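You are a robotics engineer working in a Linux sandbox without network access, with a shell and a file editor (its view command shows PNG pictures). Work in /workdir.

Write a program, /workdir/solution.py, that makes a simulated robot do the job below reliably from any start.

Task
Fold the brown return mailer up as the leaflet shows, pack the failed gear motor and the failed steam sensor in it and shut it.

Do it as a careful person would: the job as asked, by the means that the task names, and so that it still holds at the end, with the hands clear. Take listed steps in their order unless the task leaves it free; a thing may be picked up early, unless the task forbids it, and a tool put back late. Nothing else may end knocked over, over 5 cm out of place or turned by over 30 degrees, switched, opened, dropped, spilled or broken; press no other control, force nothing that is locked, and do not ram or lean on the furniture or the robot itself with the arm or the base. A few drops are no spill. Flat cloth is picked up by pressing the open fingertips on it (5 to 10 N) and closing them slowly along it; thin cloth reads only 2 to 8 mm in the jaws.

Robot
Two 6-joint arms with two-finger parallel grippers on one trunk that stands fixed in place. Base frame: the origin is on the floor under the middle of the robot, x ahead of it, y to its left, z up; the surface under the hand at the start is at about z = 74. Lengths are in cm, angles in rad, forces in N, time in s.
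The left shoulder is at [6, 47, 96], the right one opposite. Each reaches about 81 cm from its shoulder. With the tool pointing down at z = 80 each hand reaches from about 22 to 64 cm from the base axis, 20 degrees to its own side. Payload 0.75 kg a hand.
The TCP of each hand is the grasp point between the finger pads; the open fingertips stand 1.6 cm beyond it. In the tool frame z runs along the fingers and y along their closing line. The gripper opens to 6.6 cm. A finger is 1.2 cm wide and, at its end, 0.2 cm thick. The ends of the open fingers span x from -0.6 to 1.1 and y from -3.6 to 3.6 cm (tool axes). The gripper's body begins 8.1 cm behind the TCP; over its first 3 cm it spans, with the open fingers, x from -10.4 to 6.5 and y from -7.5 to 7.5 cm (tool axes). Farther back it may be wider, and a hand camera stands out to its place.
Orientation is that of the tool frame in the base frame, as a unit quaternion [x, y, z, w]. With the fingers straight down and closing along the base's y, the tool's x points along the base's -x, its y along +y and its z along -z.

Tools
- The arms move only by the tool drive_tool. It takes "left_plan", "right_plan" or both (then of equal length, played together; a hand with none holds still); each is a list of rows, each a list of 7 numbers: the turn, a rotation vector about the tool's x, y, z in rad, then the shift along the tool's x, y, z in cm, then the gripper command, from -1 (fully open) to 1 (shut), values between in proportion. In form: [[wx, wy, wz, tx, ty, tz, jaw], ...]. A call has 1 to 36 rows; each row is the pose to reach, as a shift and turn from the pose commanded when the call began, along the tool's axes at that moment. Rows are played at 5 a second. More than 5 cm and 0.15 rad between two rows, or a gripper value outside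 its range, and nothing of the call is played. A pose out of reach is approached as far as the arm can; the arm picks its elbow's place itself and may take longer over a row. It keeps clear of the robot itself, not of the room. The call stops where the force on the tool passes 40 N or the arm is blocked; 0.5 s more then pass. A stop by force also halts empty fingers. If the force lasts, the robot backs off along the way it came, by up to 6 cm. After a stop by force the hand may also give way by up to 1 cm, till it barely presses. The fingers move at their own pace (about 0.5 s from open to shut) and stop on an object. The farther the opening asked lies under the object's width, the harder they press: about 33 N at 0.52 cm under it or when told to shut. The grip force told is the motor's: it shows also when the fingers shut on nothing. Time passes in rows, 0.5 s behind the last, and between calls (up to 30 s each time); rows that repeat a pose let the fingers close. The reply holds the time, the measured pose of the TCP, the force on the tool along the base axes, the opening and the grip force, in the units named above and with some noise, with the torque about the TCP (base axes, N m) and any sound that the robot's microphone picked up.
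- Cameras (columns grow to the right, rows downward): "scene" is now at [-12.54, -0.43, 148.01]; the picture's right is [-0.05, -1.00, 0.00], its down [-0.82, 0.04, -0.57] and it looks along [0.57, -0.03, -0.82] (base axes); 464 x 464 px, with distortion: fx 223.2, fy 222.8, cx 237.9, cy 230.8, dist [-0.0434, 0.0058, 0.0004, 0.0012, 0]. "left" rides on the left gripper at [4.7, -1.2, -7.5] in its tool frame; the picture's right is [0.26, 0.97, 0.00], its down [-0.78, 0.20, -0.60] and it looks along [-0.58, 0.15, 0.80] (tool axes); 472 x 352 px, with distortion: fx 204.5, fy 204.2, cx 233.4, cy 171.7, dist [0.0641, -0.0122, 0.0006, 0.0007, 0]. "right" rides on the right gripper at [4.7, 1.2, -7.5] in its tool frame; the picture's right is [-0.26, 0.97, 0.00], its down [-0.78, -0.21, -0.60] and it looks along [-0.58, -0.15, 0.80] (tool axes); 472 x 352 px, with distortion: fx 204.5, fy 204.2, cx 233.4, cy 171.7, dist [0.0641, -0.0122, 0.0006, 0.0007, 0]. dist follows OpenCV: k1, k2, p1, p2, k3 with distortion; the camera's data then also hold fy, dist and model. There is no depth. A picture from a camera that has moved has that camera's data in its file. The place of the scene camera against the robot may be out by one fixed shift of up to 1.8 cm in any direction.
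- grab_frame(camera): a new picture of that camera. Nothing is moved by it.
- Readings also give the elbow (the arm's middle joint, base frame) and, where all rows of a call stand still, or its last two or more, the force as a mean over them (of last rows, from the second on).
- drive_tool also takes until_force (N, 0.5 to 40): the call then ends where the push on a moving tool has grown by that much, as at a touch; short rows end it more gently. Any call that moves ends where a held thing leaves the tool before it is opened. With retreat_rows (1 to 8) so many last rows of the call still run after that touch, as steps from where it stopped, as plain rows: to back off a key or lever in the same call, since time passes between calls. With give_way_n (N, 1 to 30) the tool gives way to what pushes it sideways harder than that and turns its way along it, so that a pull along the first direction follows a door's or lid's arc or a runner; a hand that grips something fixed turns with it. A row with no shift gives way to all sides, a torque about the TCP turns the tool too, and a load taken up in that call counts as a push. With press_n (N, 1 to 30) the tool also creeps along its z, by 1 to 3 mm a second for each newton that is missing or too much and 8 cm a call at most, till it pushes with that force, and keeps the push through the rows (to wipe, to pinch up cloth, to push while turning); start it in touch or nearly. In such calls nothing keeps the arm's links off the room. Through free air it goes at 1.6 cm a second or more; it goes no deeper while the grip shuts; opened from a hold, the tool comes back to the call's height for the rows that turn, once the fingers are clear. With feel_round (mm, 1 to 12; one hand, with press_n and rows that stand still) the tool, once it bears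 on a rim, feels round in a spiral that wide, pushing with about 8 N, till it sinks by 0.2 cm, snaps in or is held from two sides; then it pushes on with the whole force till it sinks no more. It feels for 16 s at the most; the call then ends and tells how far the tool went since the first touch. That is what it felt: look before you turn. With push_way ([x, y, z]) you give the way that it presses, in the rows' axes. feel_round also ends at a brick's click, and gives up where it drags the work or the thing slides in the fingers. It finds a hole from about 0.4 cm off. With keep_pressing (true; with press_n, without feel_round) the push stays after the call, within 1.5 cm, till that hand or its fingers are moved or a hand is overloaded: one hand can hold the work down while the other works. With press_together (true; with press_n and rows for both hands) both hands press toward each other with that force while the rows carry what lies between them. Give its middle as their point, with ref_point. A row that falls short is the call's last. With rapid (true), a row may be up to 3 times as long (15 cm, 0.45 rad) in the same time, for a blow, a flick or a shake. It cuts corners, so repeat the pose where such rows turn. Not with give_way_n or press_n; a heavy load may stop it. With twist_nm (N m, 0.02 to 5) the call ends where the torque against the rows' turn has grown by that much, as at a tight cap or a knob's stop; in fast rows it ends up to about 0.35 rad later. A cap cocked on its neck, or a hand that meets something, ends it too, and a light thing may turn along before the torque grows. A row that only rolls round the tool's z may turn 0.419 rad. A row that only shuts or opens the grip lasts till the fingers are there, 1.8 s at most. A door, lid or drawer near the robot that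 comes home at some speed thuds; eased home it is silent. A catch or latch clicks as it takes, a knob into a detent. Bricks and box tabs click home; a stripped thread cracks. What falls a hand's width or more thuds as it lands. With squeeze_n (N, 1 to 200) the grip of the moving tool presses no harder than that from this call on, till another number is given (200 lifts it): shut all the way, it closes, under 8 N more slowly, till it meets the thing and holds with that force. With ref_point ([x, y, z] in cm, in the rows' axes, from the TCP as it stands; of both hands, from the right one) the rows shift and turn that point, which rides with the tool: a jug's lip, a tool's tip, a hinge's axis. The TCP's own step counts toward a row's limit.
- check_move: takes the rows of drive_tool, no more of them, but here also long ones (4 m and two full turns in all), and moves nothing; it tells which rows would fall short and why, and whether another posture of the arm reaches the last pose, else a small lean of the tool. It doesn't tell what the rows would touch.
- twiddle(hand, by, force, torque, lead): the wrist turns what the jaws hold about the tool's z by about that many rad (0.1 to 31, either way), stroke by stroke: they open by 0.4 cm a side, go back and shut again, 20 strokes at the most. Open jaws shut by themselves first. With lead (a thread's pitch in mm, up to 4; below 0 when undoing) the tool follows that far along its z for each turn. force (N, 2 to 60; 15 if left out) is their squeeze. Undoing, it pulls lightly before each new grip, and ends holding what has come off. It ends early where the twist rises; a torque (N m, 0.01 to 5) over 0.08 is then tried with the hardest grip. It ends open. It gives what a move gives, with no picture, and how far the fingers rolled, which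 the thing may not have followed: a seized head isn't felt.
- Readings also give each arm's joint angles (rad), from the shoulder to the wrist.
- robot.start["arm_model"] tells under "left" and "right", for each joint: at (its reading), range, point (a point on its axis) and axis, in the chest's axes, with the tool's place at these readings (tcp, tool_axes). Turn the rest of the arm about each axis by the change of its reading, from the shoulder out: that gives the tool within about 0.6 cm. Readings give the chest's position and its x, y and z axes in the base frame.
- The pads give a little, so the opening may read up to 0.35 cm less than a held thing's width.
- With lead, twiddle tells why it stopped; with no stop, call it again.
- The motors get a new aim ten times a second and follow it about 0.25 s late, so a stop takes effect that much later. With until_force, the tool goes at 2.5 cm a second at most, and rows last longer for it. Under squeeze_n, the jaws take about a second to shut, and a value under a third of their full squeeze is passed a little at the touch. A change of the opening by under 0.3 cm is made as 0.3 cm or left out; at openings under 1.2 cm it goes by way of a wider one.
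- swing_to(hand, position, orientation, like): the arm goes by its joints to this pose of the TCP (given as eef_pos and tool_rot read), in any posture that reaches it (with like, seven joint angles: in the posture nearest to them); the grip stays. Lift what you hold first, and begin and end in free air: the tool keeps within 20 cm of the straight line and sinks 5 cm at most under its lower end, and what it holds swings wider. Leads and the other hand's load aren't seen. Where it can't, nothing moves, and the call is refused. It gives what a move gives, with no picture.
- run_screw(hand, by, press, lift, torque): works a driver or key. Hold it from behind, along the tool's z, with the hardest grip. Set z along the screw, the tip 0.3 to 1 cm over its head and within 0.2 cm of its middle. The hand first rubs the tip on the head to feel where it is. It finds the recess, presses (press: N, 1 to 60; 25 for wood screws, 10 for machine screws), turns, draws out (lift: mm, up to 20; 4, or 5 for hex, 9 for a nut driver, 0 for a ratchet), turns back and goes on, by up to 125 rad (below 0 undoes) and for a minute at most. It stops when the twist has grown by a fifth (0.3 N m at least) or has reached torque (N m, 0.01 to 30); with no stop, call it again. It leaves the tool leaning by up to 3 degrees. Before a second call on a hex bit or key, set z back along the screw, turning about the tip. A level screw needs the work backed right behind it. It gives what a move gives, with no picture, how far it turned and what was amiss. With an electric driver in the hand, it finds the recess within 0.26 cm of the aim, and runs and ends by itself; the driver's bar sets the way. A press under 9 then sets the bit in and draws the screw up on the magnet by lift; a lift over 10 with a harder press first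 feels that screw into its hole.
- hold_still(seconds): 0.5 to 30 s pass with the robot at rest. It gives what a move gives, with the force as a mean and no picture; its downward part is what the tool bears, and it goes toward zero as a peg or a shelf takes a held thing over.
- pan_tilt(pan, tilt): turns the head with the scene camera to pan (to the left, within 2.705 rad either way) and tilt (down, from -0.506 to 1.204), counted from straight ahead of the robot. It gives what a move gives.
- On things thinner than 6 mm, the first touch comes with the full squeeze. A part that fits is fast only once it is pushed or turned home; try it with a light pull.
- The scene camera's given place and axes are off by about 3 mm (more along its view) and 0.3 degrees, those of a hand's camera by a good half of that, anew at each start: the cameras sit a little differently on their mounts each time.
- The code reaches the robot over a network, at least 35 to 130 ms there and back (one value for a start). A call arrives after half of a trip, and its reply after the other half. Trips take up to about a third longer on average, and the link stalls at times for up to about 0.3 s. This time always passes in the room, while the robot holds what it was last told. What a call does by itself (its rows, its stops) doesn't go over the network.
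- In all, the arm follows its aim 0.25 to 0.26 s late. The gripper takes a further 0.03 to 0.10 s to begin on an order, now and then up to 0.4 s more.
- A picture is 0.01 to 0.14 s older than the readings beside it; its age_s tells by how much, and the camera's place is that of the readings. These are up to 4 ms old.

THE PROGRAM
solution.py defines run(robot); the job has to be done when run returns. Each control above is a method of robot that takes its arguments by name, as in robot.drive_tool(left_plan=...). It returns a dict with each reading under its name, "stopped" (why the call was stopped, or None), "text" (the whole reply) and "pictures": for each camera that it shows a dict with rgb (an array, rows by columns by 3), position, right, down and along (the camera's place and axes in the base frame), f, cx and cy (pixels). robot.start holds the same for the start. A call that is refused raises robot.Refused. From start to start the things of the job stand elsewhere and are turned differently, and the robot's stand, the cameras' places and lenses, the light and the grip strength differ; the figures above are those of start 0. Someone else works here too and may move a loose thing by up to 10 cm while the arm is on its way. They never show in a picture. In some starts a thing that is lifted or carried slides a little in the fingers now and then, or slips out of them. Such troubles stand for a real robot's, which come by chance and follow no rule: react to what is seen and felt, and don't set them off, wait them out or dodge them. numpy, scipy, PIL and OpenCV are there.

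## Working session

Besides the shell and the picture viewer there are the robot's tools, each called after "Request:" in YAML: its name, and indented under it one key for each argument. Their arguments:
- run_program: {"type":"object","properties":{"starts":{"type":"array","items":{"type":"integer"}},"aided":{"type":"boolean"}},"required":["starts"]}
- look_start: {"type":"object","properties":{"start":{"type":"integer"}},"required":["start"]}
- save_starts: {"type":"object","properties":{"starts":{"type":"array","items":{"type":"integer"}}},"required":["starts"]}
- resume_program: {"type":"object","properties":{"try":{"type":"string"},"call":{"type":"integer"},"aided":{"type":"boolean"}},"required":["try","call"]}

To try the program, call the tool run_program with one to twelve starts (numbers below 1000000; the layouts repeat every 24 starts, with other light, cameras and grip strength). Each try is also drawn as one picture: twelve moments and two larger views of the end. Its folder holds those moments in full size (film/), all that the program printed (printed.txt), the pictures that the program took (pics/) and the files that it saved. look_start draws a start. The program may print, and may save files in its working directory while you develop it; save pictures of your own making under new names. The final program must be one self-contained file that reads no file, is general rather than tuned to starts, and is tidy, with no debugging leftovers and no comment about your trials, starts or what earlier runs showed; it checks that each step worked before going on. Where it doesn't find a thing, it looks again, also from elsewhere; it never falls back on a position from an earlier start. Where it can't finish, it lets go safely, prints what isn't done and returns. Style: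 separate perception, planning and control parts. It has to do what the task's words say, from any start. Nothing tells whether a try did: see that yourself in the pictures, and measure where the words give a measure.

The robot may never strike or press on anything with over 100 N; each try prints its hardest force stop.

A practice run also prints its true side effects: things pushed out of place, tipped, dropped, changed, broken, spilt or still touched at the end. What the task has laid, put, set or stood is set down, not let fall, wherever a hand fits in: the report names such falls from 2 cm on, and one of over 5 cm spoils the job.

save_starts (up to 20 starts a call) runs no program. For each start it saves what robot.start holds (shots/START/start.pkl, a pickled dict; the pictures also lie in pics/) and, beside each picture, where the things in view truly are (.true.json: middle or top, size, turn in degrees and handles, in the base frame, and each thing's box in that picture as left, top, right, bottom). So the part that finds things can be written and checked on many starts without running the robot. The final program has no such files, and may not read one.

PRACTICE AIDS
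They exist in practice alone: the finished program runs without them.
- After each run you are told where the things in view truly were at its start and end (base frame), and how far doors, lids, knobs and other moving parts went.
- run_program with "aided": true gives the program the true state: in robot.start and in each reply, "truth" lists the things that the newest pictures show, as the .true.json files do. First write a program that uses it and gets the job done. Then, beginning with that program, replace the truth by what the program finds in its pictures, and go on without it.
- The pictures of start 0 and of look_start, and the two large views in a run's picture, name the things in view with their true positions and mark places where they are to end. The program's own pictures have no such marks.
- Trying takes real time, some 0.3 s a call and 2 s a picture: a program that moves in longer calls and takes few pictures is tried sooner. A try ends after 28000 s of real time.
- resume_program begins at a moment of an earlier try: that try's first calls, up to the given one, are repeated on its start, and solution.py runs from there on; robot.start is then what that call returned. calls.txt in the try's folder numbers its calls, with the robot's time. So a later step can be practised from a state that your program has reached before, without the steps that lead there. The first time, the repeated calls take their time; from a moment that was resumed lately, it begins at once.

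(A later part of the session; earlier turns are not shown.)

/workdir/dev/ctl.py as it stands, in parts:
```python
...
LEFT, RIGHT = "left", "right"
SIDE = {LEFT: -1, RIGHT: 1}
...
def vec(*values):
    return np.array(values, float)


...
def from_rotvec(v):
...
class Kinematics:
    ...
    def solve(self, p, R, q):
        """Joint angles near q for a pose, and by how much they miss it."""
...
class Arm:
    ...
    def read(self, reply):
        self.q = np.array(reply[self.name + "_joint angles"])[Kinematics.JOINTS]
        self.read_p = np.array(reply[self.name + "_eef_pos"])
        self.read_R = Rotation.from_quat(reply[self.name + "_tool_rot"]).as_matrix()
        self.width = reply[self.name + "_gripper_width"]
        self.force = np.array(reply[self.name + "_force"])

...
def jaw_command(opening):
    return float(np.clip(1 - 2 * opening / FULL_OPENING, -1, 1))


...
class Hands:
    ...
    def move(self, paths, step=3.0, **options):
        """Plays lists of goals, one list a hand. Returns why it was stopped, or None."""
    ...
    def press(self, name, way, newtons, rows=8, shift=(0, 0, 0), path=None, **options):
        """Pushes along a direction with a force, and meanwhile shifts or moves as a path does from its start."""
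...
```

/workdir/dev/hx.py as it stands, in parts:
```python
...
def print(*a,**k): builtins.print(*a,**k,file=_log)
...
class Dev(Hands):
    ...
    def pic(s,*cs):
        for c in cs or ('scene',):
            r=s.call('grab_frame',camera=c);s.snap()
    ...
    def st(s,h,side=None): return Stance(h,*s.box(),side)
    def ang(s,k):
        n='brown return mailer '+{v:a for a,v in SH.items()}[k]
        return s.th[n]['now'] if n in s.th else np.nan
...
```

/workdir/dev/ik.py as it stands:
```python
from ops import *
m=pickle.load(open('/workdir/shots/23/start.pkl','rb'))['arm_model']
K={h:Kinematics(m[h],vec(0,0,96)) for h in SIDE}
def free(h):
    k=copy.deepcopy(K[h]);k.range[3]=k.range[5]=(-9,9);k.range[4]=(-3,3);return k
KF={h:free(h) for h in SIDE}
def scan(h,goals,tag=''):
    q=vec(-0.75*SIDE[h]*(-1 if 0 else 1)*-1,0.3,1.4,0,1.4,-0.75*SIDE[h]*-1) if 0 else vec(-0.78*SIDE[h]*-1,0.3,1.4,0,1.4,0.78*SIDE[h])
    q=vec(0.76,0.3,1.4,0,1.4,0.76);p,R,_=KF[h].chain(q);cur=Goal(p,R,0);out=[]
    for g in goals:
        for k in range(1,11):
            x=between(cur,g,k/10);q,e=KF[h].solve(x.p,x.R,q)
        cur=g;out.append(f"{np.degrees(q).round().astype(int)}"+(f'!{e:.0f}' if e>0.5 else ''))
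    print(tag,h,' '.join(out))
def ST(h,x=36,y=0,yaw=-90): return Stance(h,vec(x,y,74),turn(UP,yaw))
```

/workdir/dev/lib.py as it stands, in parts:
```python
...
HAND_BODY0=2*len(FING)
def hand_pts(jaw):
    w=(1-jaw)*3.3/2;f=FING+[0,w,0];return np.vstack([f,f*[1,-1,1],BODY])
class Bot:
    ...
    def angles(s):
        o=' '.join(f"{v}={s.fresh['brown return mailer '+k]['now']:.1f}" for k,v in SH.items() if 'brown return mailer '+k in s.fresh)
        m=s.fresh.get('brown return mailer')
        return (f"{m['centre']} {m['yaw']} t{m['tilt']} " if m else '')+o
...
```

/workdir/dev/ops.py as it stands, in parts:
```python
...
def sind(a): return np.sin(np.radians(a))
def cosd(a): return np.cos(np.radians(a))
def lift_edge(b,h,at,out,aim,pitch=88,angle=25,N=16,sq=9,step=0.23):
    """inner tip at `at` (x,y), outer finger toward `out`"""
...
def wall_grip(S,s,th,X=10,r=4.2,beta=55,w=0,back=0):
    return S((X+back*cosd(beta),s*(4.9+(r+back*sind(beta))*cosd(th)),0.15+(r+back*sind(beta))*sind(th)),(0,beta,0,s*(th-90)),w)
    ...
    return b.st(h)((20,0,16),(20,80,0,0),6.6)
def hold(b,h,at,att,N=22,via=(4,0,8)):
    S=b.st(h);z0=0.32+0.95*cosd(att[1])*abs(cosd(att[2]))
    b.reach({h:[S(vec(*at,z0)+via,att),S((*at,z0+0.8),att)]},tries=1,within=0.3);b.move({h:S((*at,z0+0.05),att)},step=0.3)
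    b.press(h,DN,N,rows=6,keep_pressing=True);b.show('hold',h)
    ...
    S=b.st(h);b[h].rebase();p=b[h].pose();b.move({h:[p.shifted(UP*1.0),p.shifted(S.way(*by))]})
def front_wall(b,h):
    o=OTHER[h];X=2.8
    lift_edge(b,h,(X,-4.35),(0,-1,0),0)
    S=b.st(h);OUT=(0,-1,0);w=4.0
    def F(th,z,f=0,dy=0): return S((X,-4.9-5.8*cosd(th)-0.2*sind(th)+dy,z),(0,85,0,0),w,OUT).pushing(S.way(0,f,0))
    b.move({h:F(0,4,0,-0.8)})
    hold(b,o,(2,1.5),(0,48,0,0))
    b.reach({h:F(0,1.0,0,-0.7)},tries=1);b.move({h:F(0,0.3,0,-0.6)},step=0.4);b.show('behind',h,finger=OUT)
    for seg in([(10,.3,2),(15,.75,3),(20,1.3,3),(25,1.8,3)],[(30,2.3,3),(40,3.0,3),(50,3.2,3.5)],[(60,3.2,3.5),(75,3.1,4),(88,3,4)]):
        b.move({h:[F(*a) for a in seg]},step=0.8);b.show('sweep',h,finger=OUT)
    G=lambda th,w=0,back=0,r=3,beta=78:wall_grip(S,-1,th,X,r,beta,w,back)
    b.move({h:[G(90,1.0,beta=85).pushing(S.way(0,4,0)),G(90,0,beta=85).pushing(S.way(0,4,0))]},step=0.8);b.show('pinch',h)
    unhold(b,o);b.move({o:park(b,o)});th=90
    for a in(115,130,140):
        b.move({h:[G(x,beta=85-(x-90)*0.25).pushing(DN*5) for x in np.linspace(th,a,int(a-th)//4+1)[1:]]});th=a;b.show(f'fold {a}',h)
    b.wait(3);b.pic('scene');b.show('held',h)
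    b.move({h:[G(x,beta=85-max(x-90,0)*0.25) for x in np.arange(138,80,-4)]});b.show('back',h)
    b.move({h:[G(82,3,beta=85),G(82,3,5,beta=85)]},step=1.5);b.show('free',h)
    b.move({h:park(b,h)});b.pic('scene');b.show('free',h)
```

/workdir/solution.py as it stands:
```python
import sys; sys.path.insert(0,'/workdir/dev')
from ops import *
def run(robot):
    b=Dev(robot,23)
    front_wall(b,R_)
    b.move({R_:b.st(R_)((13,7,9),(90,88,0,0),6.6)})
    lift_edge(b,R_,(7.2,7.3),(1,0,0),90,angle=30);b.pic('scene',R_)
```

```bash
cd /workdir; cat > dev/model.py <<'E'
from ctl import *

MID = 0.15


def both_sides(half):
    return [(-x, y) for x, y in half[::-1]] + half


def build_panels():
    """Each panel of the flat blank: its parent, a point on its crease, the crease's direction, its outline."""
    panels = {
        "floor": (None, None, None, both_sides([(8.33, -4.9), (8.33, 4.9)])),
        "front": ("floor", (0, -4.9), (-1, 0), both_sides([(8, -4.9), (8, -10.7)])),
        "back": ("floor", (0, 4.9), (1, 0), both_sides([(8, 4.9), (8, 10.68)])),
        "lid": ("back", (0, 10.68), (1, 0), both_sides([(7.2, 10.68), (7.2, 20.18)])),
        "flap": ("lid", (0, 20.18), (1, 0), both_sides([(6.6, 20.18), (6.6, 23.4), (6.2, 24.5), (5, 25.3)])),
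    }
    ear = [(8, 5.4), (12.4, 5.4), (12.4, 8.9), (10, 10.3), (8, 10.5)]
    wing = [(7.2, 11), (8.3, 11.25), (9.2, 11.8), (10, 12.5), (11, 13.7), (11.85, 15), (11.85, 17.9), (7.2, 19.5)]
    for hand, side in SIDE.items():
        for name, parent, outline in [
                ("front ear", "front", [(x, -y) for x, y in ear]),
                ("back ear", "back", ear),
                ("wing", "lid", wing),
                ("outer", "floor", [(8.33, -5), (14.14, -5), (14.14, 5), (8.33, 5)]),
                ("top", hand + " outer", [(14.14, -4.65), (14.81, -4.65), (14.81, 4.65), (14.14, 4.65)]),
                ("inner", hand + " top", [(14.81, -4.6), (20.35, -4.35), (20.35, 4.35), (14.81, 4.6)])]:
            outline = [(side * x, y) for x, y in outline]
            panels[f"{hand} {name}"] = (parent, (outline[0][0], 0), (0, -side), outline)
    return panels


PANELS = build_panels()


def panel_frames(angles):
    """The motion (turn, shift) that takes each panel from the flat blank to its place at these crease angles."""
    frames = {"floor": (np.eye(3), np.zeros(3))}
    for name, (parent, point, direction, _) in PANELS.items():
        if parent:
            R0, t0 = frames[parent]
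            R = R0 @ from_rotvec(vec(*direction, 0) * np.radians(angles.get(name, 0)))
            frames[name] = (R, t0 + (R0 - R) @ vec(*point, MID))
    return frames
E
cat > dev/clr.py <<'E'
from hx import *
from model import *
import cv2
def _pp():
    o={}
    for n,(_,_,_,ol) in PANELS.items():
        ol=np.array(ol,'f');g=np.array([(x,y) for x in np.arange(ol[:,0].min(),ol[:,0].max(),0.5) for y in np.arange(ol[:,1].min(),ol[:,1].max(),0.5) if cv2.pointPolygonTest(ol,(float(x),float(y)),False)>=0])
        e=np.vstack([np.linspace(a,b,int(np.linalg.norm(b-a)/0.3)+2) for a,b in zip(ol,np.roll(ol,1,0))]);g=np.vstack([g,e]);o[n]=np.c_[g,np.full(len(g),MID)]
    return o
PP=_pp()
BOX=[((-2.3,2.5),(-7.7,7.7),(-10.2,-7.5)),((4,6.5),(-2,2),(-9.3,-7)),((-10.8,-6),(-2.2,2.2),(-14,-9.8)),((-6,2),(-2,2),(-14,-10)),((-2.8,2.8),(-2.8,2.8),(-23,-14))]
def sdf(P,w):
    """P in tool frame -> distances to fingers, body"""
    body=np.min([np.linalg.norm(np.maximum(np.abs(P-np.mean(B,1))-np.diff(B,axis=1)[:,0]/2,0),axis=1)+np.minimum((np.abs(P-np.mean(B,1))-np.diff(B,axis=1)[:,0]/2).max(1),0) for B in map(np.array,BOX)],0)
    d=1.6-P[:,2];y=np.abs(P[:,1])-w/2;dd=np.clip(d,0,6.3)
    f=np.max([-d,d-9.2,(np.abs(P[:,0]-0.2)-0.78-0.35*dd)*0.94,0.07*dd-y,(y-0.2-0.42*dd)*0.92],0)
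    return f,body
def gap(g,S,angles,skip=()):
    fr=panel_frames(angles);out=[]
    for n,P in PP.items():
        if n in skip: continue
        R,t=fr[n];Q=((P@R.T+t)@S.axes.T+S.origin-g.p)@g.R;f,b=sdf(Q,g.opening);out+=[(f.min()-0.15,n+'/f'),(b.min()-0.15,n+'/B')]
    return sorted(out)
def gaps(g,S,angles,lim=1.0,skip=('floor',)): return ' '.join(f'{n}:{d:.1f}' for d,n in gap(g,S,angles,skip) if d<lim)
def pts(g): return g.p+hand_pts(jaw_command(g.opening))@g.R.T
def hh(a,b):
    f,bd=sdf((pts(a)-b.p)@b.R,b.opening);f2,bd2=sdf((pts(b)-a.p)@a.R,a.opening);return round(min(f.min(),bd.min(),f2.min(),bd2.min()),1)
def low(g): P=pts(g);return round(P[HAND_BODY0:,2].min()-74,1)
def plat(g): P=pts(g);return round(np.linalg.norm(np.maximum(P[:,[0,2]]-[17,83],0),axis=1).min(),1)
E
cat > tmp/s1.py <<'E'
import sys;sys.path.insert(0,'/workdir/dev')
from ik import *
from clr import *
S=ST(RIGHT,35,0,-90);T=ST(LEFT,35,0,-90)
for X in(2.8,4):
  P=[wall_grip(S,-1,90,X,3.4,85),S((X,-5.1,3),(0,85,0,0),4,(0,-1,0))]
  for at in((2,1.5),(4,1.5),(4,3)):
    for att in((0,48,0,0),(0,42,0,0),(-15,48,0,0),(0,45,-90,0),(-15,55,-90,0)):
        g=T((*at,0.9),att);print(X,at,att,[hh(g,p) for p in P],low(g),end=' ');scan(LEFT,[g])
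for r in(3,3.6,4):print(r,low(wall_grip(S,-1,140,3,r,73)))
E
python tmp/s1.py
```

```text
2.8 (2, 1.5) (0, 48, 0, 0) [np.float64(2.0), np.float64(0.2)] 2.9  left [  45   42  100   79   29 -114]
2.8 (2, 1.5) (0, 42, 0, 0) [np.float64(2.0), np.float64(0.2)] 1.8  left [  44   43  102   94   33 -129]
2.8 (2, 1.5) (-15, 48, 0, 0) [np.float64(2.0), np.float64(0.2)] 2.9  left [  42   46   91   64   41 -112]
2.8 (2, 1.5) (0, 45, -90, 0) [np.float64(2.0), np.float64(0.4)] 2.0  left [ 44  42 101  87  31 -32]
2.8 (2, 1.5) (-15, 55, -90, 0) [np.float64(1.8), np.float64(0.1)] 4.0  left [44 45 88 51 40 -9]
2.8 (4, 1.5) (0, 48, 0, 0) [np.float64(2.0), np.float64(0.2)] 2.9  left [  43   40  103   81   30 -118]
2.8 (4, 1.5) (0, 42, 0, 0) [np.float64(2.0), np.float64(0.2)] 1.8  left [  41   42  105   95   34 -133]
2.8 (4, 1.5) (-15, 48, 0, 0) [np.float64(2.0), np.float64(0.2)] 2.9  left [  40   44   95   65   42 -116]
2.8 (4, 1.5) (0, 45, -90, 0) [np.float64(2.1), np.float64(0.6)] 2.0  left [ 42  41 104  89  32 -36]
2.8 (4, 1.5) (-15, 55, -90, 0) [np.float64(2.0), np.float64(0.2)] 4.0  left [ 43  43  93  53  40 -13]
2.8 (4, 3) (0, 48, 0, 0) [np.float64(3.5), np.float64(1.7)] 2.9  left [  42   42  100   78   31 -115]
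2.8 (4, 3) (0, 42, 0, 0) [np.float64(3.5), np.float64(1.7)] 1.8  left [  40   43  102   91   35 -130]
2.8 (4, 3) (-15, 48, 0, 0) [np.float64(3.5), np.float64(1.7)] 2.9  left [  39   45   91   63   43 -114]
2.8 (4, 3) (0, 45, -90, 0) [np.float64(3.4), np.float64(1.5)] 2.0  left [ 41  42 101  85  32 -33]
2.8 (4, 3) (-15, 55, -90, 0) [np.float64(3.5), np.float64(1.6)] 4.0  left [ 41  44  89  51  41 -12]
4 (2, 1.5) (0, 48, 0, 0) [np.float64(2.0), np.float64(0.2)] 2.9  left [  45   42  100   79   29 -114]
4 (2, 1.5) (0, 42, 0, 0) [np.float64(2.0), np.float64(0.2)] 1.8  left [  44   43  102   94   33 -129]
4 (2, 1.5) (-15, 48, 0, 0) [np.float64(2.0), np.float64(0.2)] 2.9  left [  42   46   91   64   41 -112]
4 (2, 1.5) (0, 45, -90, 0) [np.float64(2.0), np.float64(0.5)] 2.0  left [ 44  42 101  87  31 -32]
4 (2, 1.5) (-15, 55, -90, 0) [np.float64(2.0), np.float64(0.1)] 4.0  left [44 45 88 51 40 -9]
4 (4, 1.5) (0, 48, 0, 0) [np.float64(2.0), np.float64(0.2)] 2.9  left [  43   40  103   81   30 -118]
4 (4, 1.5) (0, 42, 0, 0) [np.float64(2.0), np.float64(0.2)] 1.8  left [  41   42  105   95   34 -133]
4 (4, 1.5) (-15, 48, 0, 0) [np.float64(2.0), np.float64(0.2)] 2.9  left [  40   44   95   65   42 -116]
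4 (4, 1.5) (0, 45, -90, 0) [np.float64(2.3), np.float64(1.2)] 2.0  left [ 42  41 104  89  32 -36]
4 (4, 1.5) (-15, 55, -90, 0) [np.float64(2.1), np.float64(0.3)] 4.0  left [ 43  43  93  53  40 -13]
4 (4, 3) (0, 48, 0, 0) [np.float64(3.5), np.float64(1.7)] 2.9  left [  42   42  100   78   31 -115]
4 (4, 3) (0, 42, 0, 0) [np.float64(3.5), np.float64(1.7)] 1.8  left [  40   43  102   91   35 -130]
4 (4, 3) (-15, 48, 0, 0) [np.float64(3.5), np.float64(1.7)] 2.9  left [  39   45   91   63   43 -114]
4 (4, 3) (0, 45, -90, 0) [np.float64(3.6), np.float64(1.9)] 2.0  left [ 41  42 101  85  32 -33]
4 (4, 3) (-15, 55, -90, 0) [np.float64(3.5), np.float64(1.6)] 4.0  left [ 41  44  89  51  41 -12]
3 1.4
3.6 1.8
4 2.0
```

```bash
cd /workdir; python - <<'E'
s=open('dev/ops.py').read()
s=s.replace("S=b.st(h);OUT=(0,-1,0);w=4.0\n    def F(th,z,f=0,dy=0): return S((X,-4.9-5.8*cosd(th)-0.2*sind(th)+dy,z),(0,85,0,0),w,OUT)","S=b.st(h);OUT=(0,-1,0)\n    def F(th,z,f=0,dy=0): return S((X,-4.9-5.8*cosd(th)-0.2*sind(th)+dy,z),(0,88,0,np.interp(th,[20,50],[3,0])),np.interp(th,[20,40,88],[6.6,4,1.4]),OUT)")
s=s.replace("hold(b,o,(2,1.5),(0,48,0,0))","hold(b,o,(3,2.4),(-10,50,0,0))").replace("r=3,beta=78","r=3.4,beta=78")
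open('dev/ops.py','w').write(s)
E
python dev/dry.py 23 | grep -v '^\['
```

```text
   CHECK call 17 right ['hands1'] [32.52 -6.44 78.47] [ 0.98  0.68  1.5   0.05  0.95 -0.69]
   CHECK call 19 left ['hands1'] [36.47  2.46 77.17] [ 0.8   0.72  1.68  1.13  0.54 -1.77]
time 52.7
```

Request:
run_program:
  starts: [23]
  aided: true

```text
start 23: the program ran to its end; ended at 75 s after 43 calls; force stops 1, the hardest at 40 N; side effects: none; picture: runs/038_start23/film.png
truly, at the start (base frame, cm): brown return mailer middle [35.1, -1.9, 74.1], turned -82.0 degrees; failed gear motor middle [39.5, 29.3, 74.9], turned -104.0 degrees; brown return mailer inside top [35.5, -1.9, 74.3], turned -82.0 degrees; failed steam sensor middle [30.6, -28.9, 74.9], turned -89.0 degrees; brown return mailer right inner wall middle [37.6, -19.4, 74.1], turned to -0.0 degrees (shut 90.0, open 0.0); brown return mailer right wall top middle [37.2, -16.2, 74.1], turned to -0.0 degrees (shut 90.0, open 0.0); brown return mailer right outer wall middle [36.7, -13.0, 74.1], turned to -0.0 degrees (shut 90.0, open 0.0); brown return mailer right front ear middle [29.0, -13.0, 74.1], turned to -0.0 degrees (shut 90.0, open 0.0); brown return mailer right back ear middle [44.1, -10.8, 74.1], turned to 0.0 degrees (shut 90.0, open 0.0); brown return mailer left inner wall middle [32.6, 15.5, 74.1], turned to -0.0 degrees (shut 90.0, open 0.0); brown return mailer left wall top middle [33.0, 12.4, 74.1], turned to -0.0 degrees (shut 90.0, open 0.0); brown return mailer left outer wall middle [33.5, 9.2, 74.1], turned to -0.0 degrees (shut 90.0, open 0.0); brown return mailer left front ear middle [26.1, 7.0, 74.1], turned to -0.0 degrees (shut 90.0, open 0.0); brown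 return mailer left back ear middle [41.2, 9.2, 74.1], turned to 0.0 degrees (shut 90.0, open 0.0); brown return mailer right lid wing middle [51.7, -8.9, 74.1], turned to 0.0 degrees (shut 90.0, open 0.0); brown return mailer front wall middle [27.4, -3.0, 74.1], turned to 0.0 degrees (shut 90.0, open 0.0)
truly, at the end (base frame, cm): brown return mailer middle [38.7, -1.5, 74.2], turned -73.0 degrees; failed gear motor middle [39.5, 29.3, 74.9], turned -104.0 degrees; brown return mailer inside top [39.1, -1.4, 74.3], turned -73.0 degrees; failed steam sensor middle [30.6, -28.9, 74.9], turned -89.0 degrees; brown return mailer right back ear middle [49.1, -8.8, 74.4], turned to 5.5 degrees (shut 90.0, open 0.0); brown return mailer right outer wall middle [42.1, -12.2, 74.2], turned to 0.2 degrees (shut 90.0, open 0.0); brown return mailer right wall top middle [43.1, -15.3, 74.2], turned to -0.1 degrees (shut 90.0, open 0.0); brown return mailer right lid wing middle [56.2, -5.7, 74.2], turned to 0.2 degrees (shut 90.0, open 0.0); brown return mailer back wall middle [46.2, 0.9, 74.1], turned to 0.1 degrees (shut 90.0, open 0.0); brown return mailer right inner wall middle [44.0, -18.3, 74.2], turned to -0.1 degrees (shut 90.0, open 0.0); brown return mailer lid middle [53.5, 3.1, 74.2], turned to 0.1 degrees (shut 90.0, open 0.0); brown return mailer right front ear middle [34.5, -13.4, 74.8], turned to 0.0 degrees (shut 90.0, open 0.0); brown return mailer left inner wall middle [33.4, 15.3, 74.2], turned to -0.0 degrees (shut 90.0, open 0.0); brown return mailer front wall middle [31.4, -3.8, 74.9], turned to 14.0 degrees (shut 90.0, open 0.0); brown return mailer left wall top middle [34.4, 12.3, 74.2], turned to -0.1 degrees (shut 90.0, open 0.0); brown return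 mailer tuck flap middle [60.4, 5.3, 74.2], turned to 0.0 degrees (shut 90.0, open 0.0)
truly, parts that move: brown return mailer right inner wall turns from 90 (shut) to 0 (open) degrees: -0 at the start, -0.1 to -0 on the way, -0.1 at the end; brown return mailer right wall top turns from 90 (shut) to 0 (open) degrees: -0 at the start, -0.1 to -0 on the way, -0.1 at the end; brown return mailer right outer wall turns from 90 (shut) to 0 (open) degrees: -0 at the start, -0 to 0.6 on the way, 0.2 at the end; brown return mailer right front ear turns from 90 (shut) to 0 (open) degrees: -0 at the start, -0 to -0 on the way, 0 at the end; brown return mailer right back ear turns from 90 (shut) to 0 (open) degrees: 0 at the start, 0 to 24.3 on the way, 5.5 at the end; brown return mailer left inner wall turns from 90 (shut) to 0 (open) degrees: -0 at the start, -0 to -0 on the way, -0 at the end; brown return mailer left wall top turns from 90 (shut) to 0 (open) degrees: -0 at the start, -0.1 to -0 on the way, -0.1 at the end; brown return mailer left outer wall turns from 90 (shut) to 0 (open) degrees: -0 at the start, -0 to 0.5 on the way, 0.1 at the end
```

```bash
cd /workdir; dev/lg
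```

```text
/workdir/runs/038_start23
[8] squeeze in[ 2.73 -4.2   0.41] out[  2.73 -10.55   0.18] w6.36 t15.9 [35.1, -1.9, 74.1] -82.0 t0 
[9] tilt in[ 2.75 -4.19  0.41] out[  2.74 -10.4    1.65] w6.33 t17.4 [35.1, -1.9, 74.1] -82.0 t0 F=15
[10] tilt in[ 2.71 -4.19  0.46] out[ 2.7  -9.94  2.83] w6.22 t19.1 [35.1, -1.9, 74.1] -82.0 t0 F=27
[11] let go in[ 3.53 -4.18  2.36] out[  3.4  -10.21   5.02] w6.59 t20.7 [35.1, -1.9, 74.2] -82.0 t0 F=8
[15] hold [35.2, -1.9, 74.1] -82.0 t0 F=8 | l tip[2.31 2.54 0.96] F[16. -8. 24.] w0.0
[18] behind [35.2, -2.0, 74.1] -82.0 t0 F=8 | r tip[  2.86 -11.37   0.21] F[ 5. -3.  4.] w6.59
[19] sweep [35.3, -2.0, 74.1] -81.0 t0 F=19 | r tip[  2.71 -10.35   1.34] F[-1. -2. -6.] w6.07
[20] sweep [35.8, -2.1, 74.2] -80.0 t0 F=33 | r tip[ 2.49 -9.71  2.71] F[  7. -11.   0.] w3.48
  !! 21 ['stopped in row 2 (left hand): the force on the tool passed its limit at 40 N (the readings are from after the stop); the commanded pose is now the measured one']
[21] sweep [36.3, -2.1, 74.3] -79.0 t2 F=32 B=2 | r tip[ 1.95 -9.85  2.89] F[-3.  1.  0.] w2.15
[22] pinch [38.7, -1.5, 74.2] -73.0 t0 F=16 | r tip[ 2.61 -7.53  3.36] F[ 1. -1. -2.] w0.0
[25] fold 115 [38.7, -1.5, 74.2] -73.0 t0 F=16 | r tip[ 2.14 -7.49  2.39] F[ 4. -7.  2.] w0.0
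[26] fold 130 [38.7, -1.5, 74.2] -73.0 t0 F=16 | r tip[ 2.39 -6.8   1.78] F[  4. -10.   3.] w0.0
[27] fold 140 [38.7, -1.5, 74.2] -73.0 t0 F=16 | r tip[ 2.56 -6.37  1.2 ] F[  5. -12.   3.] w0.0
[29] held [38.7, -1.5, 74.2] -73.0 t0 F=16 | r tip[ 2.51 -6.35  1.24] F[ 4. -9.  2.] w0.0
[30] back [38.7, -1.5, 74.2] -73.0 t0 F=14 | r tip[ 1.63 -9.32  3.02] F[-4.  6. -4.] w0.0
[31] free [38.7, -1.5, 74.2] -73.0 t0 F=14 | r tip[  2.05 -10.1    8.01] F[-5.  5. -4.] w3.0
[33] free [38.7, -1.5, 74.2] -73.0 t0 F=14? | r tip[20.34 -0.13 15.57] F[ 2. -8. -0.] w6.59
[38] squeeze in[7.1  7.26 0.39] out[12.21  7.36  0.14] w5.11 t70.5 [38.7, -1.5, 74.2] -73.0 t0 F=14
[39] tilt in[7.11 7.28 0.38] out[12.04  7.39  1.34] w5.03 t72.4 [38.7, -1.5, 74.2] -73.0 t0 F=14 rbe=17
  !! 40 ['right hand out of reach, approached as far as the arm can: row 2 (row 2: joint 2 at its end (1 is at the shoulder); short by 0.2 cm and 0.07 rad)']
[40] tilt in[7.11 7.3  0.42] out[11.88  7.4   1.91] w5.0 t73.4 [38.7, -1.5, 74.2] -73.0 t0 F=14 rbe=24
[41] let go in[6.93 7.18 2.37] out[13.17  7.19  4.48] w6.59 t75.0 [38.7, -1.5, 74.2] -73.0 t0 F=14 rbe=6
```

```bash
cd /workdir; python - <<'E'
s=open('dev/ops.py').read()
s=s.replace("""def front_wall(b,h):
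    o=OTHER[h];X=2.8
    lift_edge(b,h,(X,-4.35),(0,-1,0),0)
""","""def front_wall(b,h,lift=True):
    o=OTHER[h];X=2.8
    if lift: lift_edge(b,h,(X,-4.35),(0,-1,0),0,angle=28)
""").replace("att,N=22,","att,N=17,")
s=s.replace("""    for seg in([(10,.3,2),(15,.75,3),(20,1.3,3),(25,1.8,3)],[(30,2.3,3),(40,3.0,3),(50,3.2,3.5)],[(60,3.2,3.5),(75,3.1,4),(88,3,4)]):
""","""    A=lambda *t:[(x,5.8*sind(x)-0.6,3) for x in t]
    for seg in([(8,.3,2.5),(8,.3,3)]+A(15,20,25,30),A(35,40,45,50,55),A(60,65,70)+[(80,4.6,4),(88,3.4,4)]):
""")
open('dev/ops.py','w').write(s)
E
cat > solution.py <<'E'
import sys; sys.path.insert(0,'/workdir/dev')
from ops import *
def run(robot):
    b=Dev(robot,23)
    front_wall(b,R_,False)
    b.move({R_:b.st(R_)((13,7,9),(90,88,0,0),6.6)})
    lift_edge(b,R_,(7.2,7.3),(1,0,0),90,angle=32);b.pic('scene',R_)
E
python dev/dry.py 23 20.7| grep -v '^\['
```

```text
snap (20.7, (np.float64(32.11), np.float64(14.73), np.float64(104.03)), (np.float64(29.23), np.float64(-6.54), np.float64(79.46))) (20.7, (32.11, 14.73, 104.03), (29.23, -6.54, 79.46)) 11
   CHECK call 20 right ['hands1'] [32.61 -6.31 78.88] [ 0.98  0.67  1.5   0.05  0.95 -0.69]
   CHECK call 22 left ['hands1'] [36.47  2.46 77.17] [ 0.8   0.72  1.68  1.13  0.54 -1.77]
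time 62.40000000000001
```

Request:
resume_program:
  try: "038_start23"
  call: 11
  aided: true

```text
start 23: the program ran to its end; ended at 82 s after 37 calls; force stops 0; side effects: none; picture: runs/039_start23/film.png
truly, at the start (base frame, cm): brown return mailer middle [35.1, -1.9, 74.1], turned -82.0 degrees; failed gear motor middle [39.5, 29.3, 74.9], turned -104.0 degrees; brown return mailer inside top [35.5, -1.9, 74.3], turned -82.0 degrees; failed steam sensor middle [30.6, -28.9, 74.9], turned -89.0 degrees; brown return mailer right inner wall middle [37.6, -19.4, 74.1], turned to -0.0 degrees (shut 90.0, open 0.0); brown return mailer right wall top middle [37.2, -16.2, 74.1], turned to -0.0 degrees (shut 90.0, open 0.0); brown return mailer right outer wall middle [36.7, -13.0, 74.1], turned to -0.0 degrees (shut 90.0, open 0.0); brown return mailer right front ear middle [29.0, -13.0, 74.1], turned to -0.0 degrees (shut 90.0, open 0.0); brown return mailer right back ear middle [44.1, -10.8, 74.1], turned to 0.0 degrees (shut 90.0, open 0.0); brown return mailer left inner wall middle [32.6, 15.5, 74.1], turned to -0.0 degrees (shut 90.0, open 0.0); brown return mailer left wall top middle [33.0, 12.4, 74.1], turned to -0.0 degrees (shut 90.0, open 0.0); brown return mailer left outer wall middle [33.5, 9.2, 74.1], turned to -0.0 degrees (shut 90.0, open 0.0); brown return mailer left front ear middle [26.1, 7.0, 74.1], turned to -0.0 degrees (shut 90.0, open 0.0); brown return mailer left back ear middle [41.2, 9.2, 74.1], turned to 0.0 degrees (shut 90.0, open 0.0); brown return mailer right lid wing middle [51.7, -8.9, 74.1], turned to 0.0 degrees (shut 90.0, open 0.0); brown return mailer front wall middle [27.4,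 -3.0, 74.1], turned to 0.0 degrees (shut 90.0, open 0.0)
truly, at the end (base frame, cm): brown return mailer middle [35.8, -1.9, 74.2], turned -80.0 degrees; failed gear motor middle [39.5, 29.3, 74.9], turned -104.0 degrees; brown return mailer inside top [36.2, -1.9, 74.3], turned -80.0 degrees; failed steam sensor middle [30.6, -28.9, 74.9], turned -89.0 degrees; brown return mailer right back ear middle [45.2, -10.4, 74.6], turned to 12.7 degrees (shut 90.0, open 0.0); brown return mailer right outer wall middle [37.9, -13.0, 74.2], turned to 0.2 degrees (shut 90.0, open 0.0); brown return mailer right lid wing middle [52.7, -8.3, 74.2], turned to 0.3 degrees (shut 90.0, open 0.0); brown return mailer right wall top middle [38.4, -16.2, 74.2], turned to -0.1 degrees (shut 90.0, open 0.0); brown return mailer back wall middle [43.5, -0.5, 74.1], turned to 0.0 degrees (shut 90.0, open 0.0); brown return mailer right inner wall middle [39.0, -19.3, 74.2], turned to -0.1 degrees (shut 90.0, open 0.0); brown return mailer lid middle [51.0, 0.9, 74.2], turned to 0.1 degrees (shut 90.0, open 0.0); brown return mailer right front ear middle [30.2, -13.3, 74.6], turned to 0.0 degrees (shut 90.0, open 0.0); brown return mailer left inner wall middle [32.6, 15.4, 74.2], turned to -0.0 degrees (shut 90.0, open 0.0); brown return mailer front wall middle [28.2, -3.3, 74.6], turned to 8.4 degrees (shut 90.0, open 0.0); brown return mailer left wall top middle [33.2, 12.3, 74.2], turned to -0.0 degrees (shut 90.0, open 0.0); brown return mailer tuck flap middle [58.1, 2.2, 74.2], turned to -0.0 degrees (shut 90.0, open 0.0)
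truly, parts that move: brown return mailer right inner wall turns from 90 (shut) to 0 (open) degrees: -0 at the start, -0.1 to -0 on the way, -0.1 at the end; brown return mailer right wall top turns from 90 (shut) to 0 (open) degrees: -0 at the start, -0.1 to -0 on the way, -0.1 at the end; brown return mailer right outer wall turns from 90 (shut) to 0 (open) degrees: -0 at the start, -0 to 0.3 on the way, 0.2 at the end; brown return mailer right front ear turns from 90 (shut) to 0 (open) degrees: -0 at the start, -0 to -0 on the way, 0 at the end; brown return mailer right back ear turns from 90 (shut) to 0 (open) degrees: 0 at the start, 0 to 32.7 on the way, 12.7 at the end; brown return mailer left inner wall turns from 90 (shut) to 0 (open) degrees: -0 at the start, -0 to -0 on the way, -0 at the end; brown return mailer left wall top turns from 90 (shut) to 0 (open) degrees: -0 at the start, -0 to -0 on the way, -0 at the end; brown return mailer left outer wall turns from 90 (shut) to 0 (open) degrees: -0 at the start, -0 to 0.6 on the way, 0.3 at the end
```

```bash
cd /workdir; dev/lg
```

```text
/workdir/runs/039_start23
snap (20.7, (32.11, 14.73, 104.03), (29.24, -6.53, 79.47)) (20.7, (32.11, 14.73, 104.03), (29.23, -6.54, 79.46)) 11
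[15] hold [35.2, -1.9, 74.1] -82.0 t0 F=8 | l tip[2.49 2.47 0.97] F[13. -7. 19.] w0.0
[18] behind [35.2, -1.9, 74.1] -82.0 t0 F=8 | r tip[  2.77 -11.23   0.34] F[ 5. -4.  2.] w6.59
[19] sweep [35.6, -2.0, 74.1] -81.0 t0 F=20 | r tip[  2.76 -10.35   1.78] F[-1. -2. -7.] w5.4
[20] sweep [35.9, -2.1, 74.1] -80.0 t0 F=8 | r tip[ 2.73 -8.15  4.01] F[-0. -0. -3.] w3.11
[21] sweep [35.9, -2.1, 74.1] -80.0 t0 F=8 | r tip[ 3.05 -4.83  3.64] F[ 6. -5.  2.] w1.44
[22] pinch [35.9, -2.1, 74.1] -80.0 t0 F=8 | r tip[ 3.22 -4.48  3.44] F[-7.  6. -3.] w0.0
[25] fold 115 [35.8, -1.9, 74.2] -80.0 t0 F=8 | r tip[ 3.1  -4.24  2.44] F[ 6. -7.  2.] w0.0
[26] fold 130 [35.8, -1.9, 74.2] -80.0 t0 F=8 | r tip[ 3.07 -3.46  1.81] F[ 6. -9.  2.] w0.0
[27] fold 140 [35.8, -1.9, 74.2] -80.0 t0 F=8 | r tip[ 3.13 -3.05  1.39] F[  6. -12.   3.] w0.0
[29] held [35.8, -1.9, 74.2] -80.0 t0 F=8 | r tip[ 3.07 -3.05  1.43] F[  5. -11.   3.] w0.0
[30] back [35.8, -1.9, 74.2] -80.0 t0 F=8 | r tip[ 2.64 -6.16  3.3 ] F[-7.  6. -4.] w0.0
[31] free [35.8, -1.9, 74.2] -80.0 t0 F=8 | r tip[ 3.11 -6.75  8.2 ] F[-6.  4. -3.] w3.0
[33] free [35.8, -1.9, 74.2] -80.0 t0 F=8? | r tip[20.26  0.17 15.8 ] F[ 0. -0. -5.] w6.59
[43] squeeze in[7.12 7.49 0.4 ] out[12.25  7.55  0.19] w5.14 t75.6 [35.8, -1.9, 74.2] -80.0 t0 F=8
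[44] tilt in[7.1  7.52 0.41] out[12.07  7.58  1.41] w5.07 t77.5 [35.8, -1.9, 74.2] -80.0 t0 F=8 rbe=16
  !! 45 ['right hand out of reach, approached as far as the arm can: row 3 (row 3: joint 2 at its end (1 is at the shoulder); short by 0.0 cm and 0.0 rad)']
[45] tilt in[7.89 7.59 0.49] out[11.55  7.59  2.6 ] w4.22 t79.5 [35.8, -1.9, 74.2] -80.0 t0 F=8 rbe=33
[46] let go in[6.88 7.23 2.25] out[12.54  7.3   5.62] w6.59 t81.3 [35.8, -1.9, 74.2] -80.0 t0 F=8 rbe=13
```

```bash
cd /workdir; grep -n '^18 ' runs/039_start23/calls.txt; cat > solution.py <<'E'
import sys; sys.path.insert(0,'/workdir/dev')
from ops import *
def run(robot):
    b=Dev(robot,23);h=R_;S=b.st(h);OUT=(0,-1,0)
    def sh(t):
        p=S.tip(b[h],OUT);F=b.ang('F');m=b.th['brown return mailer']
        print(b.n,t,p,'F',F,'overlap',round(5.8*sind(F)+0.15-0.15*cosd(F)-p[2],2),m['centre'],m['yaw'],m['tilt'],(S.mirror*(S.axes.T@b[h].force)).round(),'hold',b.st(LEFT).tip(b[LEFT]),b[LEFT].force.round())
    b.press(h,S.way(0,1,0),4,rows=8);sh('in')
    for i in range(12):
        b.press(h,S.way(0,1,0),4,rows=3,shift=UP*0.45);sh('up')
    for i in range(4):
        b.press(h,S.way(0,1,0),5,rows=4);sh('on')
    b.pic(R_,LEFT)
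E
python dev/dry.py 23 31.1 | head -2
```

```text
18:18 32.1 s drive_tool
snap (31.1, (np.float64(36.85), np.float64(1.97), np.float64(75.73)), (np.float64(27.8), np.float64(-6.13), np.float64(76.91))) (31.1, (36.85, 1.97, 75.73), (27.8, -6.13, 76.91)) 17
18 in [  2.5  -11.22   1.13] F 7.8 overlap -0.34 [35.2, -1.9, 74.1] -82.0 0 [ 0.  0. -0.] hold [2.46 2.48 0.97] [ 0.  0. -1.]
```

Request:
resume_program:
  try: "039_start23"
  call: 18
  aided: true

```text
start 23: the program ran to its end; ended at 55 s after 19 calls; force stops 0; side effects: wr box is still touched; wr box front is still touched; picture: runs/040_start23/film.png
truly, at the start (base frame, cm): brown return mailer middle [35.1, -1.9, 74.1], turned -82.0 degrees; failed gear motor middle [39.5, 29.3, 74.9], turned -104.0 degrees; brown return mailer inside top [35.5, -1.9, 74.3], turned -82.0 degrees; failed steam sensor middle [30.6, -28.9, 74.9], turned -89.0 degrees; brown return mailer right inner wall middle [37.6, -19.4, 74.1], turned to -0.0 degrees (shut 90.0, open 0.0); brown return mailer right wall top middle [37.2, -16.2, 74.1], turned to -0.0 degrees (shut 90.0, open 0.0); brown return mailer right outer wall middle [36.7, -13.0, 74.1], turned to -0.0 degrees (shut 90.0, open 0.0); brown return mailer right front ear middle [29.0, -13.0, 74.1], turned to -0.0 degrees (shut 90.0, open 0.0); brown return mailer right back ear middle [44.1, -10.8, 74.1], turned to 0.0 degrees (shut 90.0, open 0.0); brown return mailer left inner wall middle [32.6, 15.5, 74.1], turned to -0.0 degrees (shut 90.0, open 0.0); brown return mailer left wall top middle [33.0, 12.4, 74.1], turned to -0.0 degrees (shut 90.0, open 0.0); brown return mailer left outer wall middle [33.5, 9.2, 74.1],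 turned to -0.0 degrees (shut 90.0, open 0.0); brown return mailer left front ear middle [26.1, 7.0, 74.1], turned to -0.0 degrees (shut 90.0, open 0.0); brown return mailer left back ear middle [41.2, 9.2, 74.1], turned to 0.0 degrees (shut 90.0, open 0.0); brown return mailer right lid wing middle [51.7, -8.9, 74.1], turned to 0.0 degrees (shut 90.0, open 0.0); brown return mailer front wall middle [27.4, -3.0, 74.1], turned to 0.0 degrees (shut 90.0, open 0.0)
truly, at the end (base frame, cm): brown return mailer middle [35.8, -2.2, 74.1], turned -79.0 degrees; failed gear motor middle [39.5, 29.3, 74.9], turned -104.0 degrees; brown return mailer inside top [36.2, -2.1, 74.3], turned -79.0 degrees; failed steam sensor middle [30.6, -28.9, 74.9], turned -89.0 degrees; brown return mailer front wall middle [30.9, -3.1, 77.0], turned to 88.7 degrees (shut 90.0, open 0.0); brown return mailer back wall middle [43.4, -0.8, 74.2], turned to 0.1 degrees (shut 90.0, open 0.0); brown return mailer left outer wall middle [33.7, 8.9, 74.2], turned to 0.0 degrees (shut 90.0, open 0.0); brown return mailer left back ear middle [41.4, 9.1, 74.2], turned to 0.0 degrees (shut 90.0, open 0.0); brown return mailer right front ear middle [32.7, -13.1, 76.9], turned to 0.0 degrees (shut 90.0, open 0.0); brown return mailer left front ear middle [29.0, 6.8, 76.9], turned to 0.0 degrees (shut 90.0, open 0.0); brown return mailer right outer wall middle [37.8, -13.3, 74.2], turned to 0.1 degrees (shut 90.0, open 0.0); brown return mailer left wall top middle [33.1, 12.0, 74.2], turned to -0.0 degrees (shut 90.0, open 0.0); brown return mailer lid middle [50.9, 0.6, 74.2], turned to -0.1 degrees (shut 90.0, open 0.0); brown return mailer right wall top middle [38.4, -16.4, 74.2], turned to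 -0.0 degrees (shut 90.0, open 0.0); brown return mailer right back ear middle [45.1, -10.7, 74.2], turned to 0.0 degrees (shut 90.0, open 0.0); brown return mailer left lid wing middle [49.2, 9.8, 74.2], turned to -0.0 degrees (shut 90.0, open 0.0)
truly, parts that move: brown return mailer right inner wall turns from 90 (shut) to 0 (open) degrees: -0 at the start, -0 to -0 on the way, -0 at the end; brown return mailer right wall top turns from 90 (shut) to 0 (open) degrees: -0 at the start, -0 to -0 on the way, -0 at the end; brown return mailer right outer wall turns from 90 (shut) to 0 (open) degrees: -0 at the start, -0 to 0.1 on the way, 0.1 at the end; brown return mailer right front ear turns from 90 (shut) to 0 (open) degrees: -0 at the start, -0 to -0 on the way, 0 at the end; brown return mailer right back ear turns from 90 (shut) to 0 (open) degrees: 0 at the start, 0 to 0 on the way, 0 at the end; brown return mailer left inner wall turns from 90 (shut) to 0 (open) degrees: -0 at the start, -0 to -0 on the way, -0 at the end; brown return mailer left wall top turns from 90 (shut) to 0 (open) degrees: -0 at the start, -0 to -0 on the way, -0 at the end; brown return mailer left outer wall turns from 90 (shut) to 0 (open) degrees: -0 at the start, -0 to -0 on the way, 0 at the end
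```

```bash
cd /workdir; dev/lg
```

```text
/workdir/runs/040_start23
snap (32.1, (36.85, 1.95, 75.73), (27.85, -6.37, 76.11)) (32.1, (36.85, 1.96, 75.73), (27.83, -6.38, 76.1)) 18
19 in [  2.61 -10.61   0.15] F 6.2 overlap 0.48 [35.2, -2.0, 74.1] -82.0 0 [ 8. -8.  4.] hold [2.52 2.51 0.96] [-9. 11. 19.]
20 up [  2.6  -10.57   0.26] F 7.3 overlap 0.48 [35.2, -2.0, 74.1] -82.0 0 [ 6. -7. -0.] hold [2.51 2.52 0.96] [-7. 10. 19.]
21 up [  2.63 -10.56   0.41] F 8.8 overlap 0.48 [35.2, -2.0, 74.1] -82.0 0 [ 4. -7. -2.] hold [2.49 2.53 0.97] [-7. 10. 19.]
22 up [  2.66 -10.49   0.61] F 10.9 overlap 0.49 [35.2, -2.0, 74.1] -82.0 0 [ 4. -7. -2.] hold [2.47 2.55 0.97] [-6.  9. 17.]
23 up [  2.76 -10.39   0.78] F 12.7 overlap 0.5 [35.3, -2.0, 74.1] -82.0 0 [ 1. -6. -4.] hold [2.46 2.48 0.96] [-7. 11. 20.]
24 up [  2.82 -10.27   1.03] F 15.3 overlap 0.51 [35.3, -2.0, 74.1] -81.0 0 [ 1. -6. -4.] hold [2.42 2.59 0.94] [-8. 10. 19.]
25 up [  2.91 -10.15   1.27] F 17.8 overlap 0.51 [35.4, -2.1, 74.1] -81.0 0 [ 2. -7. -6.] hold [2.51 2.54 0.94] [-6.  9. 18.]
26 up [ 3.05 -9.9   1.55] F 20.7 overlap 0.51 [35.5, -2.1, 74.1] -80.0 0 [ 2. -7. -6.] hold [2.45 2.54 0.97] [-6.  9. 18.]
27 up [ 3.09 -9.73  1.9 ] F 24.4 overlap 0.51 [35.6, -2.1, 74.1] -80.0 0 [ 3. -8. -6.] hold [2.45 2.48 0.96] [-6.  8. 18.]
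28 up [ 3.16 -9.42  2.36] F 29.4 overlap 0.51 [35.6, -2.1, 74.1] -80.0 0 [ 4. -9. -6.] hold [2.43 2.53 0.95] [-5.  8. 18.]
29 up [ 3.17 -9.06  2.86] F 35.4 overlap 0.53 [35.6, -2.1, 74.1] -80.0 0 [ 3. -9. -4.] hold [2.42 2.54 0.95] [-5.  8. 18.]
30 up [ 3.15 -8.58  3.5 ] F 43.3 overlap 0.52 [35.7, -2.1, 74.1] -80.0 0 [ 3. -8. -4.] hold [2.43 2.45 0.95] [-6.  8. 18.]
31 up [ 3.13 -7.88  4.13] F 52.6 overlap 0.53 [35.7, -2.1, 74.1] -80.0 0 [ 2. -6. -2.] hold [2.42 2.46 0.96] [-6.  9. 17.]
32 on [ 3.02 -5.96  5.15] F 74.3 overlap 0.55 [35.7, -2.2, 74.2] -80.0 0 [ 6. -9. -2.] hold [2.51 2.49 0.97] [-4.  7. 18.]
33 on [ 3.   -5.39  5.45] F 79.5 overlap 0.38 [35.7, -2.2, 74.2] -80.0 0 [ 7. -8. -1.] hold [2.48 2.54 0.95] [-4.  7. 19.]
34 on [ 3.02 -5.01  5.48] F 83.2 overlap 0.41 [35.8, -2.2, 74.1] -79.0 0 [ 7. -8.  0.] hold [2.44 2.49 0.95] [-4.  6. 17.]
35 on [ 2.99 -4.48  5.53] F 88.6 overlap 0.41 [35.8, -2.2, 74.1] -79.0 0 [  6. -10.   2.] hold [2.44 2.5  0.94] [-5.  7. 18.]
```

```bash
cd /workdir; cat > tmp/s1.py <<'E'
import sys;sys.path.insert(0,'/workdir/dev')
from ik import *
from clr import *
from scipy.optimize import differential_evolution as de
S=ST(RIGHT,35,0,-90);T=ST(LEFT,35,0,-90)
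# scoop on ear
for th in(0,20,40,55,70):
  for pitch in(88,75):
    e=th*0.55;fr=panel_frames({'back':th,'right back ear':e});R,t=fr['right back ear'];c=R@vec(9.6,10.4,0)+t
    g=S(c,(10,pitch,0,5+max(0,th-30)*0.6),6.6,(0,1,0));print(th,pitch,c,gaps(g,S,{'front':80,'back':th,'right back ear':e},1.5),end=' ');scan(RIGHT,[g])
def cost(x):
    g=T((x[0],x[1],0.8),x[2:]);c=min(gap(g,T,{'front':80,'back':th},('floor','left outer','left top','left inner'))[0][0] for th in(80,102))
    k=K[LEFT];q,e=k.solve(g.p,g.R,vec(-0.76,0.6,1.6,-0.5,0.8,1 if x[4]>-45 else 0))
    return -min(c,low(g)-0.5,2.5)+0.15*abs(x[0])+0.1*max(0,-x[1])+e+5*max(0,0.4-abs(q[4]))
for roll in(0,90,-90):
    r=de(cost,[(0,6),(-2.5,2),(-20,50),(40,85),(roll-30,roll+30),(-20,30)],maxiter=12,popsize=8,polish=False,seed=1)
    g=T((r.x[0],r.x[1],0.8),r.x[2:]);print(r.x,r.fun,gaps(g,T,{'front':80,'back':102},3),low(g),end=' ');scan(LEFT,[g])
E
time python tmp/s1.py
```

```text
0 88 [ 9.6 10.4  0. ] right outer/f:-0.4 right back ear/f:-0.1 right wing/f:0.5 back/f:0.7  right [ 48  47  77  -4  51 -30]
0 75 [ 9.6 10.4  0. ] right outer/f:-0.4 right back ear/f:-0.1 right wing/f:0.4 back/f:0.7  right [ 44  42  90   8  34 -43]
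20 88 [ 9.6  10.01  2.18] right back ear/f:-0.0 right wing/f:0.4 back/f:0.7 right outer/f:1.1  right [ 48  44  78  -4  53 -30]
20 75 [ 9.6  10.01  2.18] right back ear/f:-0.0 right wing/f:0.4 back/f:0.6 right outer/f:0.8 lid/f:1.5  right [ 45  39  91   8  36 -42]
40 88 [9.54 8.82 4.04] right back ear/f:-0.1 right wing/f:0.5 back/f:0.7  right [ 51  40  84 -11  50 -22]
40 75 [9.54 8.82 4.04] right back ear/f:-0.0 right wing/f:0.5 back/f:0.6 lid/f:1.4  right [ 48  34  96  -2  31 -32]
55 88 [9.46 7.5  5.04] right back ear/f:-0.1 right wing/f:0.5 back/f:0.7 lid/f:1.4  right [ 56  37  91 -25  45  -8]
55 75 [9.46 7.5  5.04] right back ear/f:-0.1 right wing/f:0.5 back/f:0.6 lid/f:1.4 right outer/f:1.4  right [ 53  32 103 -25  25  -9]
70 88 [9.35 5.96 5.62] right back ear/f:-0.1 right wing/f:0.6 back/f:0.6 front/f:0.8 right front ear/f:0.8 lid/f:1.3 right outer/f:1.4  right [ 61  36  96 -40  44   9]
70 75 [9.35 5.96 5.62] right back ear/f:-0.1 back/f:0.6 right front ear/f:0.6 right wing/f:0.6 front/f:0.8 right outer/f:1.1 lid/f:1.3  right [ 58  31 108 -53  25  20]
[ 1.1   1.66 25.82 60.66 13.4  28.63] 0.5729994287723686 front/B:-0.4 lid/B:-0.3 front/f:-0.3 left front ear/B:-0.1 left wing/B:-0.1 flap/B:0.6 left front ear/f:1.5 back/f:1.8 lid/f:2.6 2.7  left [ 66  42  97 -73  27  44]
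[ 0.37  0.35 -3.67 46.79 92.6  10.75] 0.3225526244507019 lid/B:-0.1 left wing/B:0.1 left wing/f:0.2 left back ear/f:0.2 back/f:0.2 lid/f:0.3 left back ear/B:0.5 back/B:0.6 left front ear/B:0.7 left outer/B:1.4 flap/B:1.5 front/B:1.8 left top/B:2.2 front/f:2.2 left outer/f:2.4 left front ear/f:2.6 left inner/B:2.7 1.8  left [ 49  41 103  98  23 128]
[  0.27  -1.45  26.01  69.02 -60.66   2.48] 0.4273946627054578 lid/B:-0.2 flap/B:-0.2 front/f:0.0 left wing/B:0.6 left front ear/B:1.3 front/B:1.4 left front ear/f:2.3 left wing/f:2.7 lid/f:2.8 back/f:2.9 6.6  left [60 41 91 -2 27 57]
real	0m26.113s
user	0m26.188s
sys	0m0.068s
```

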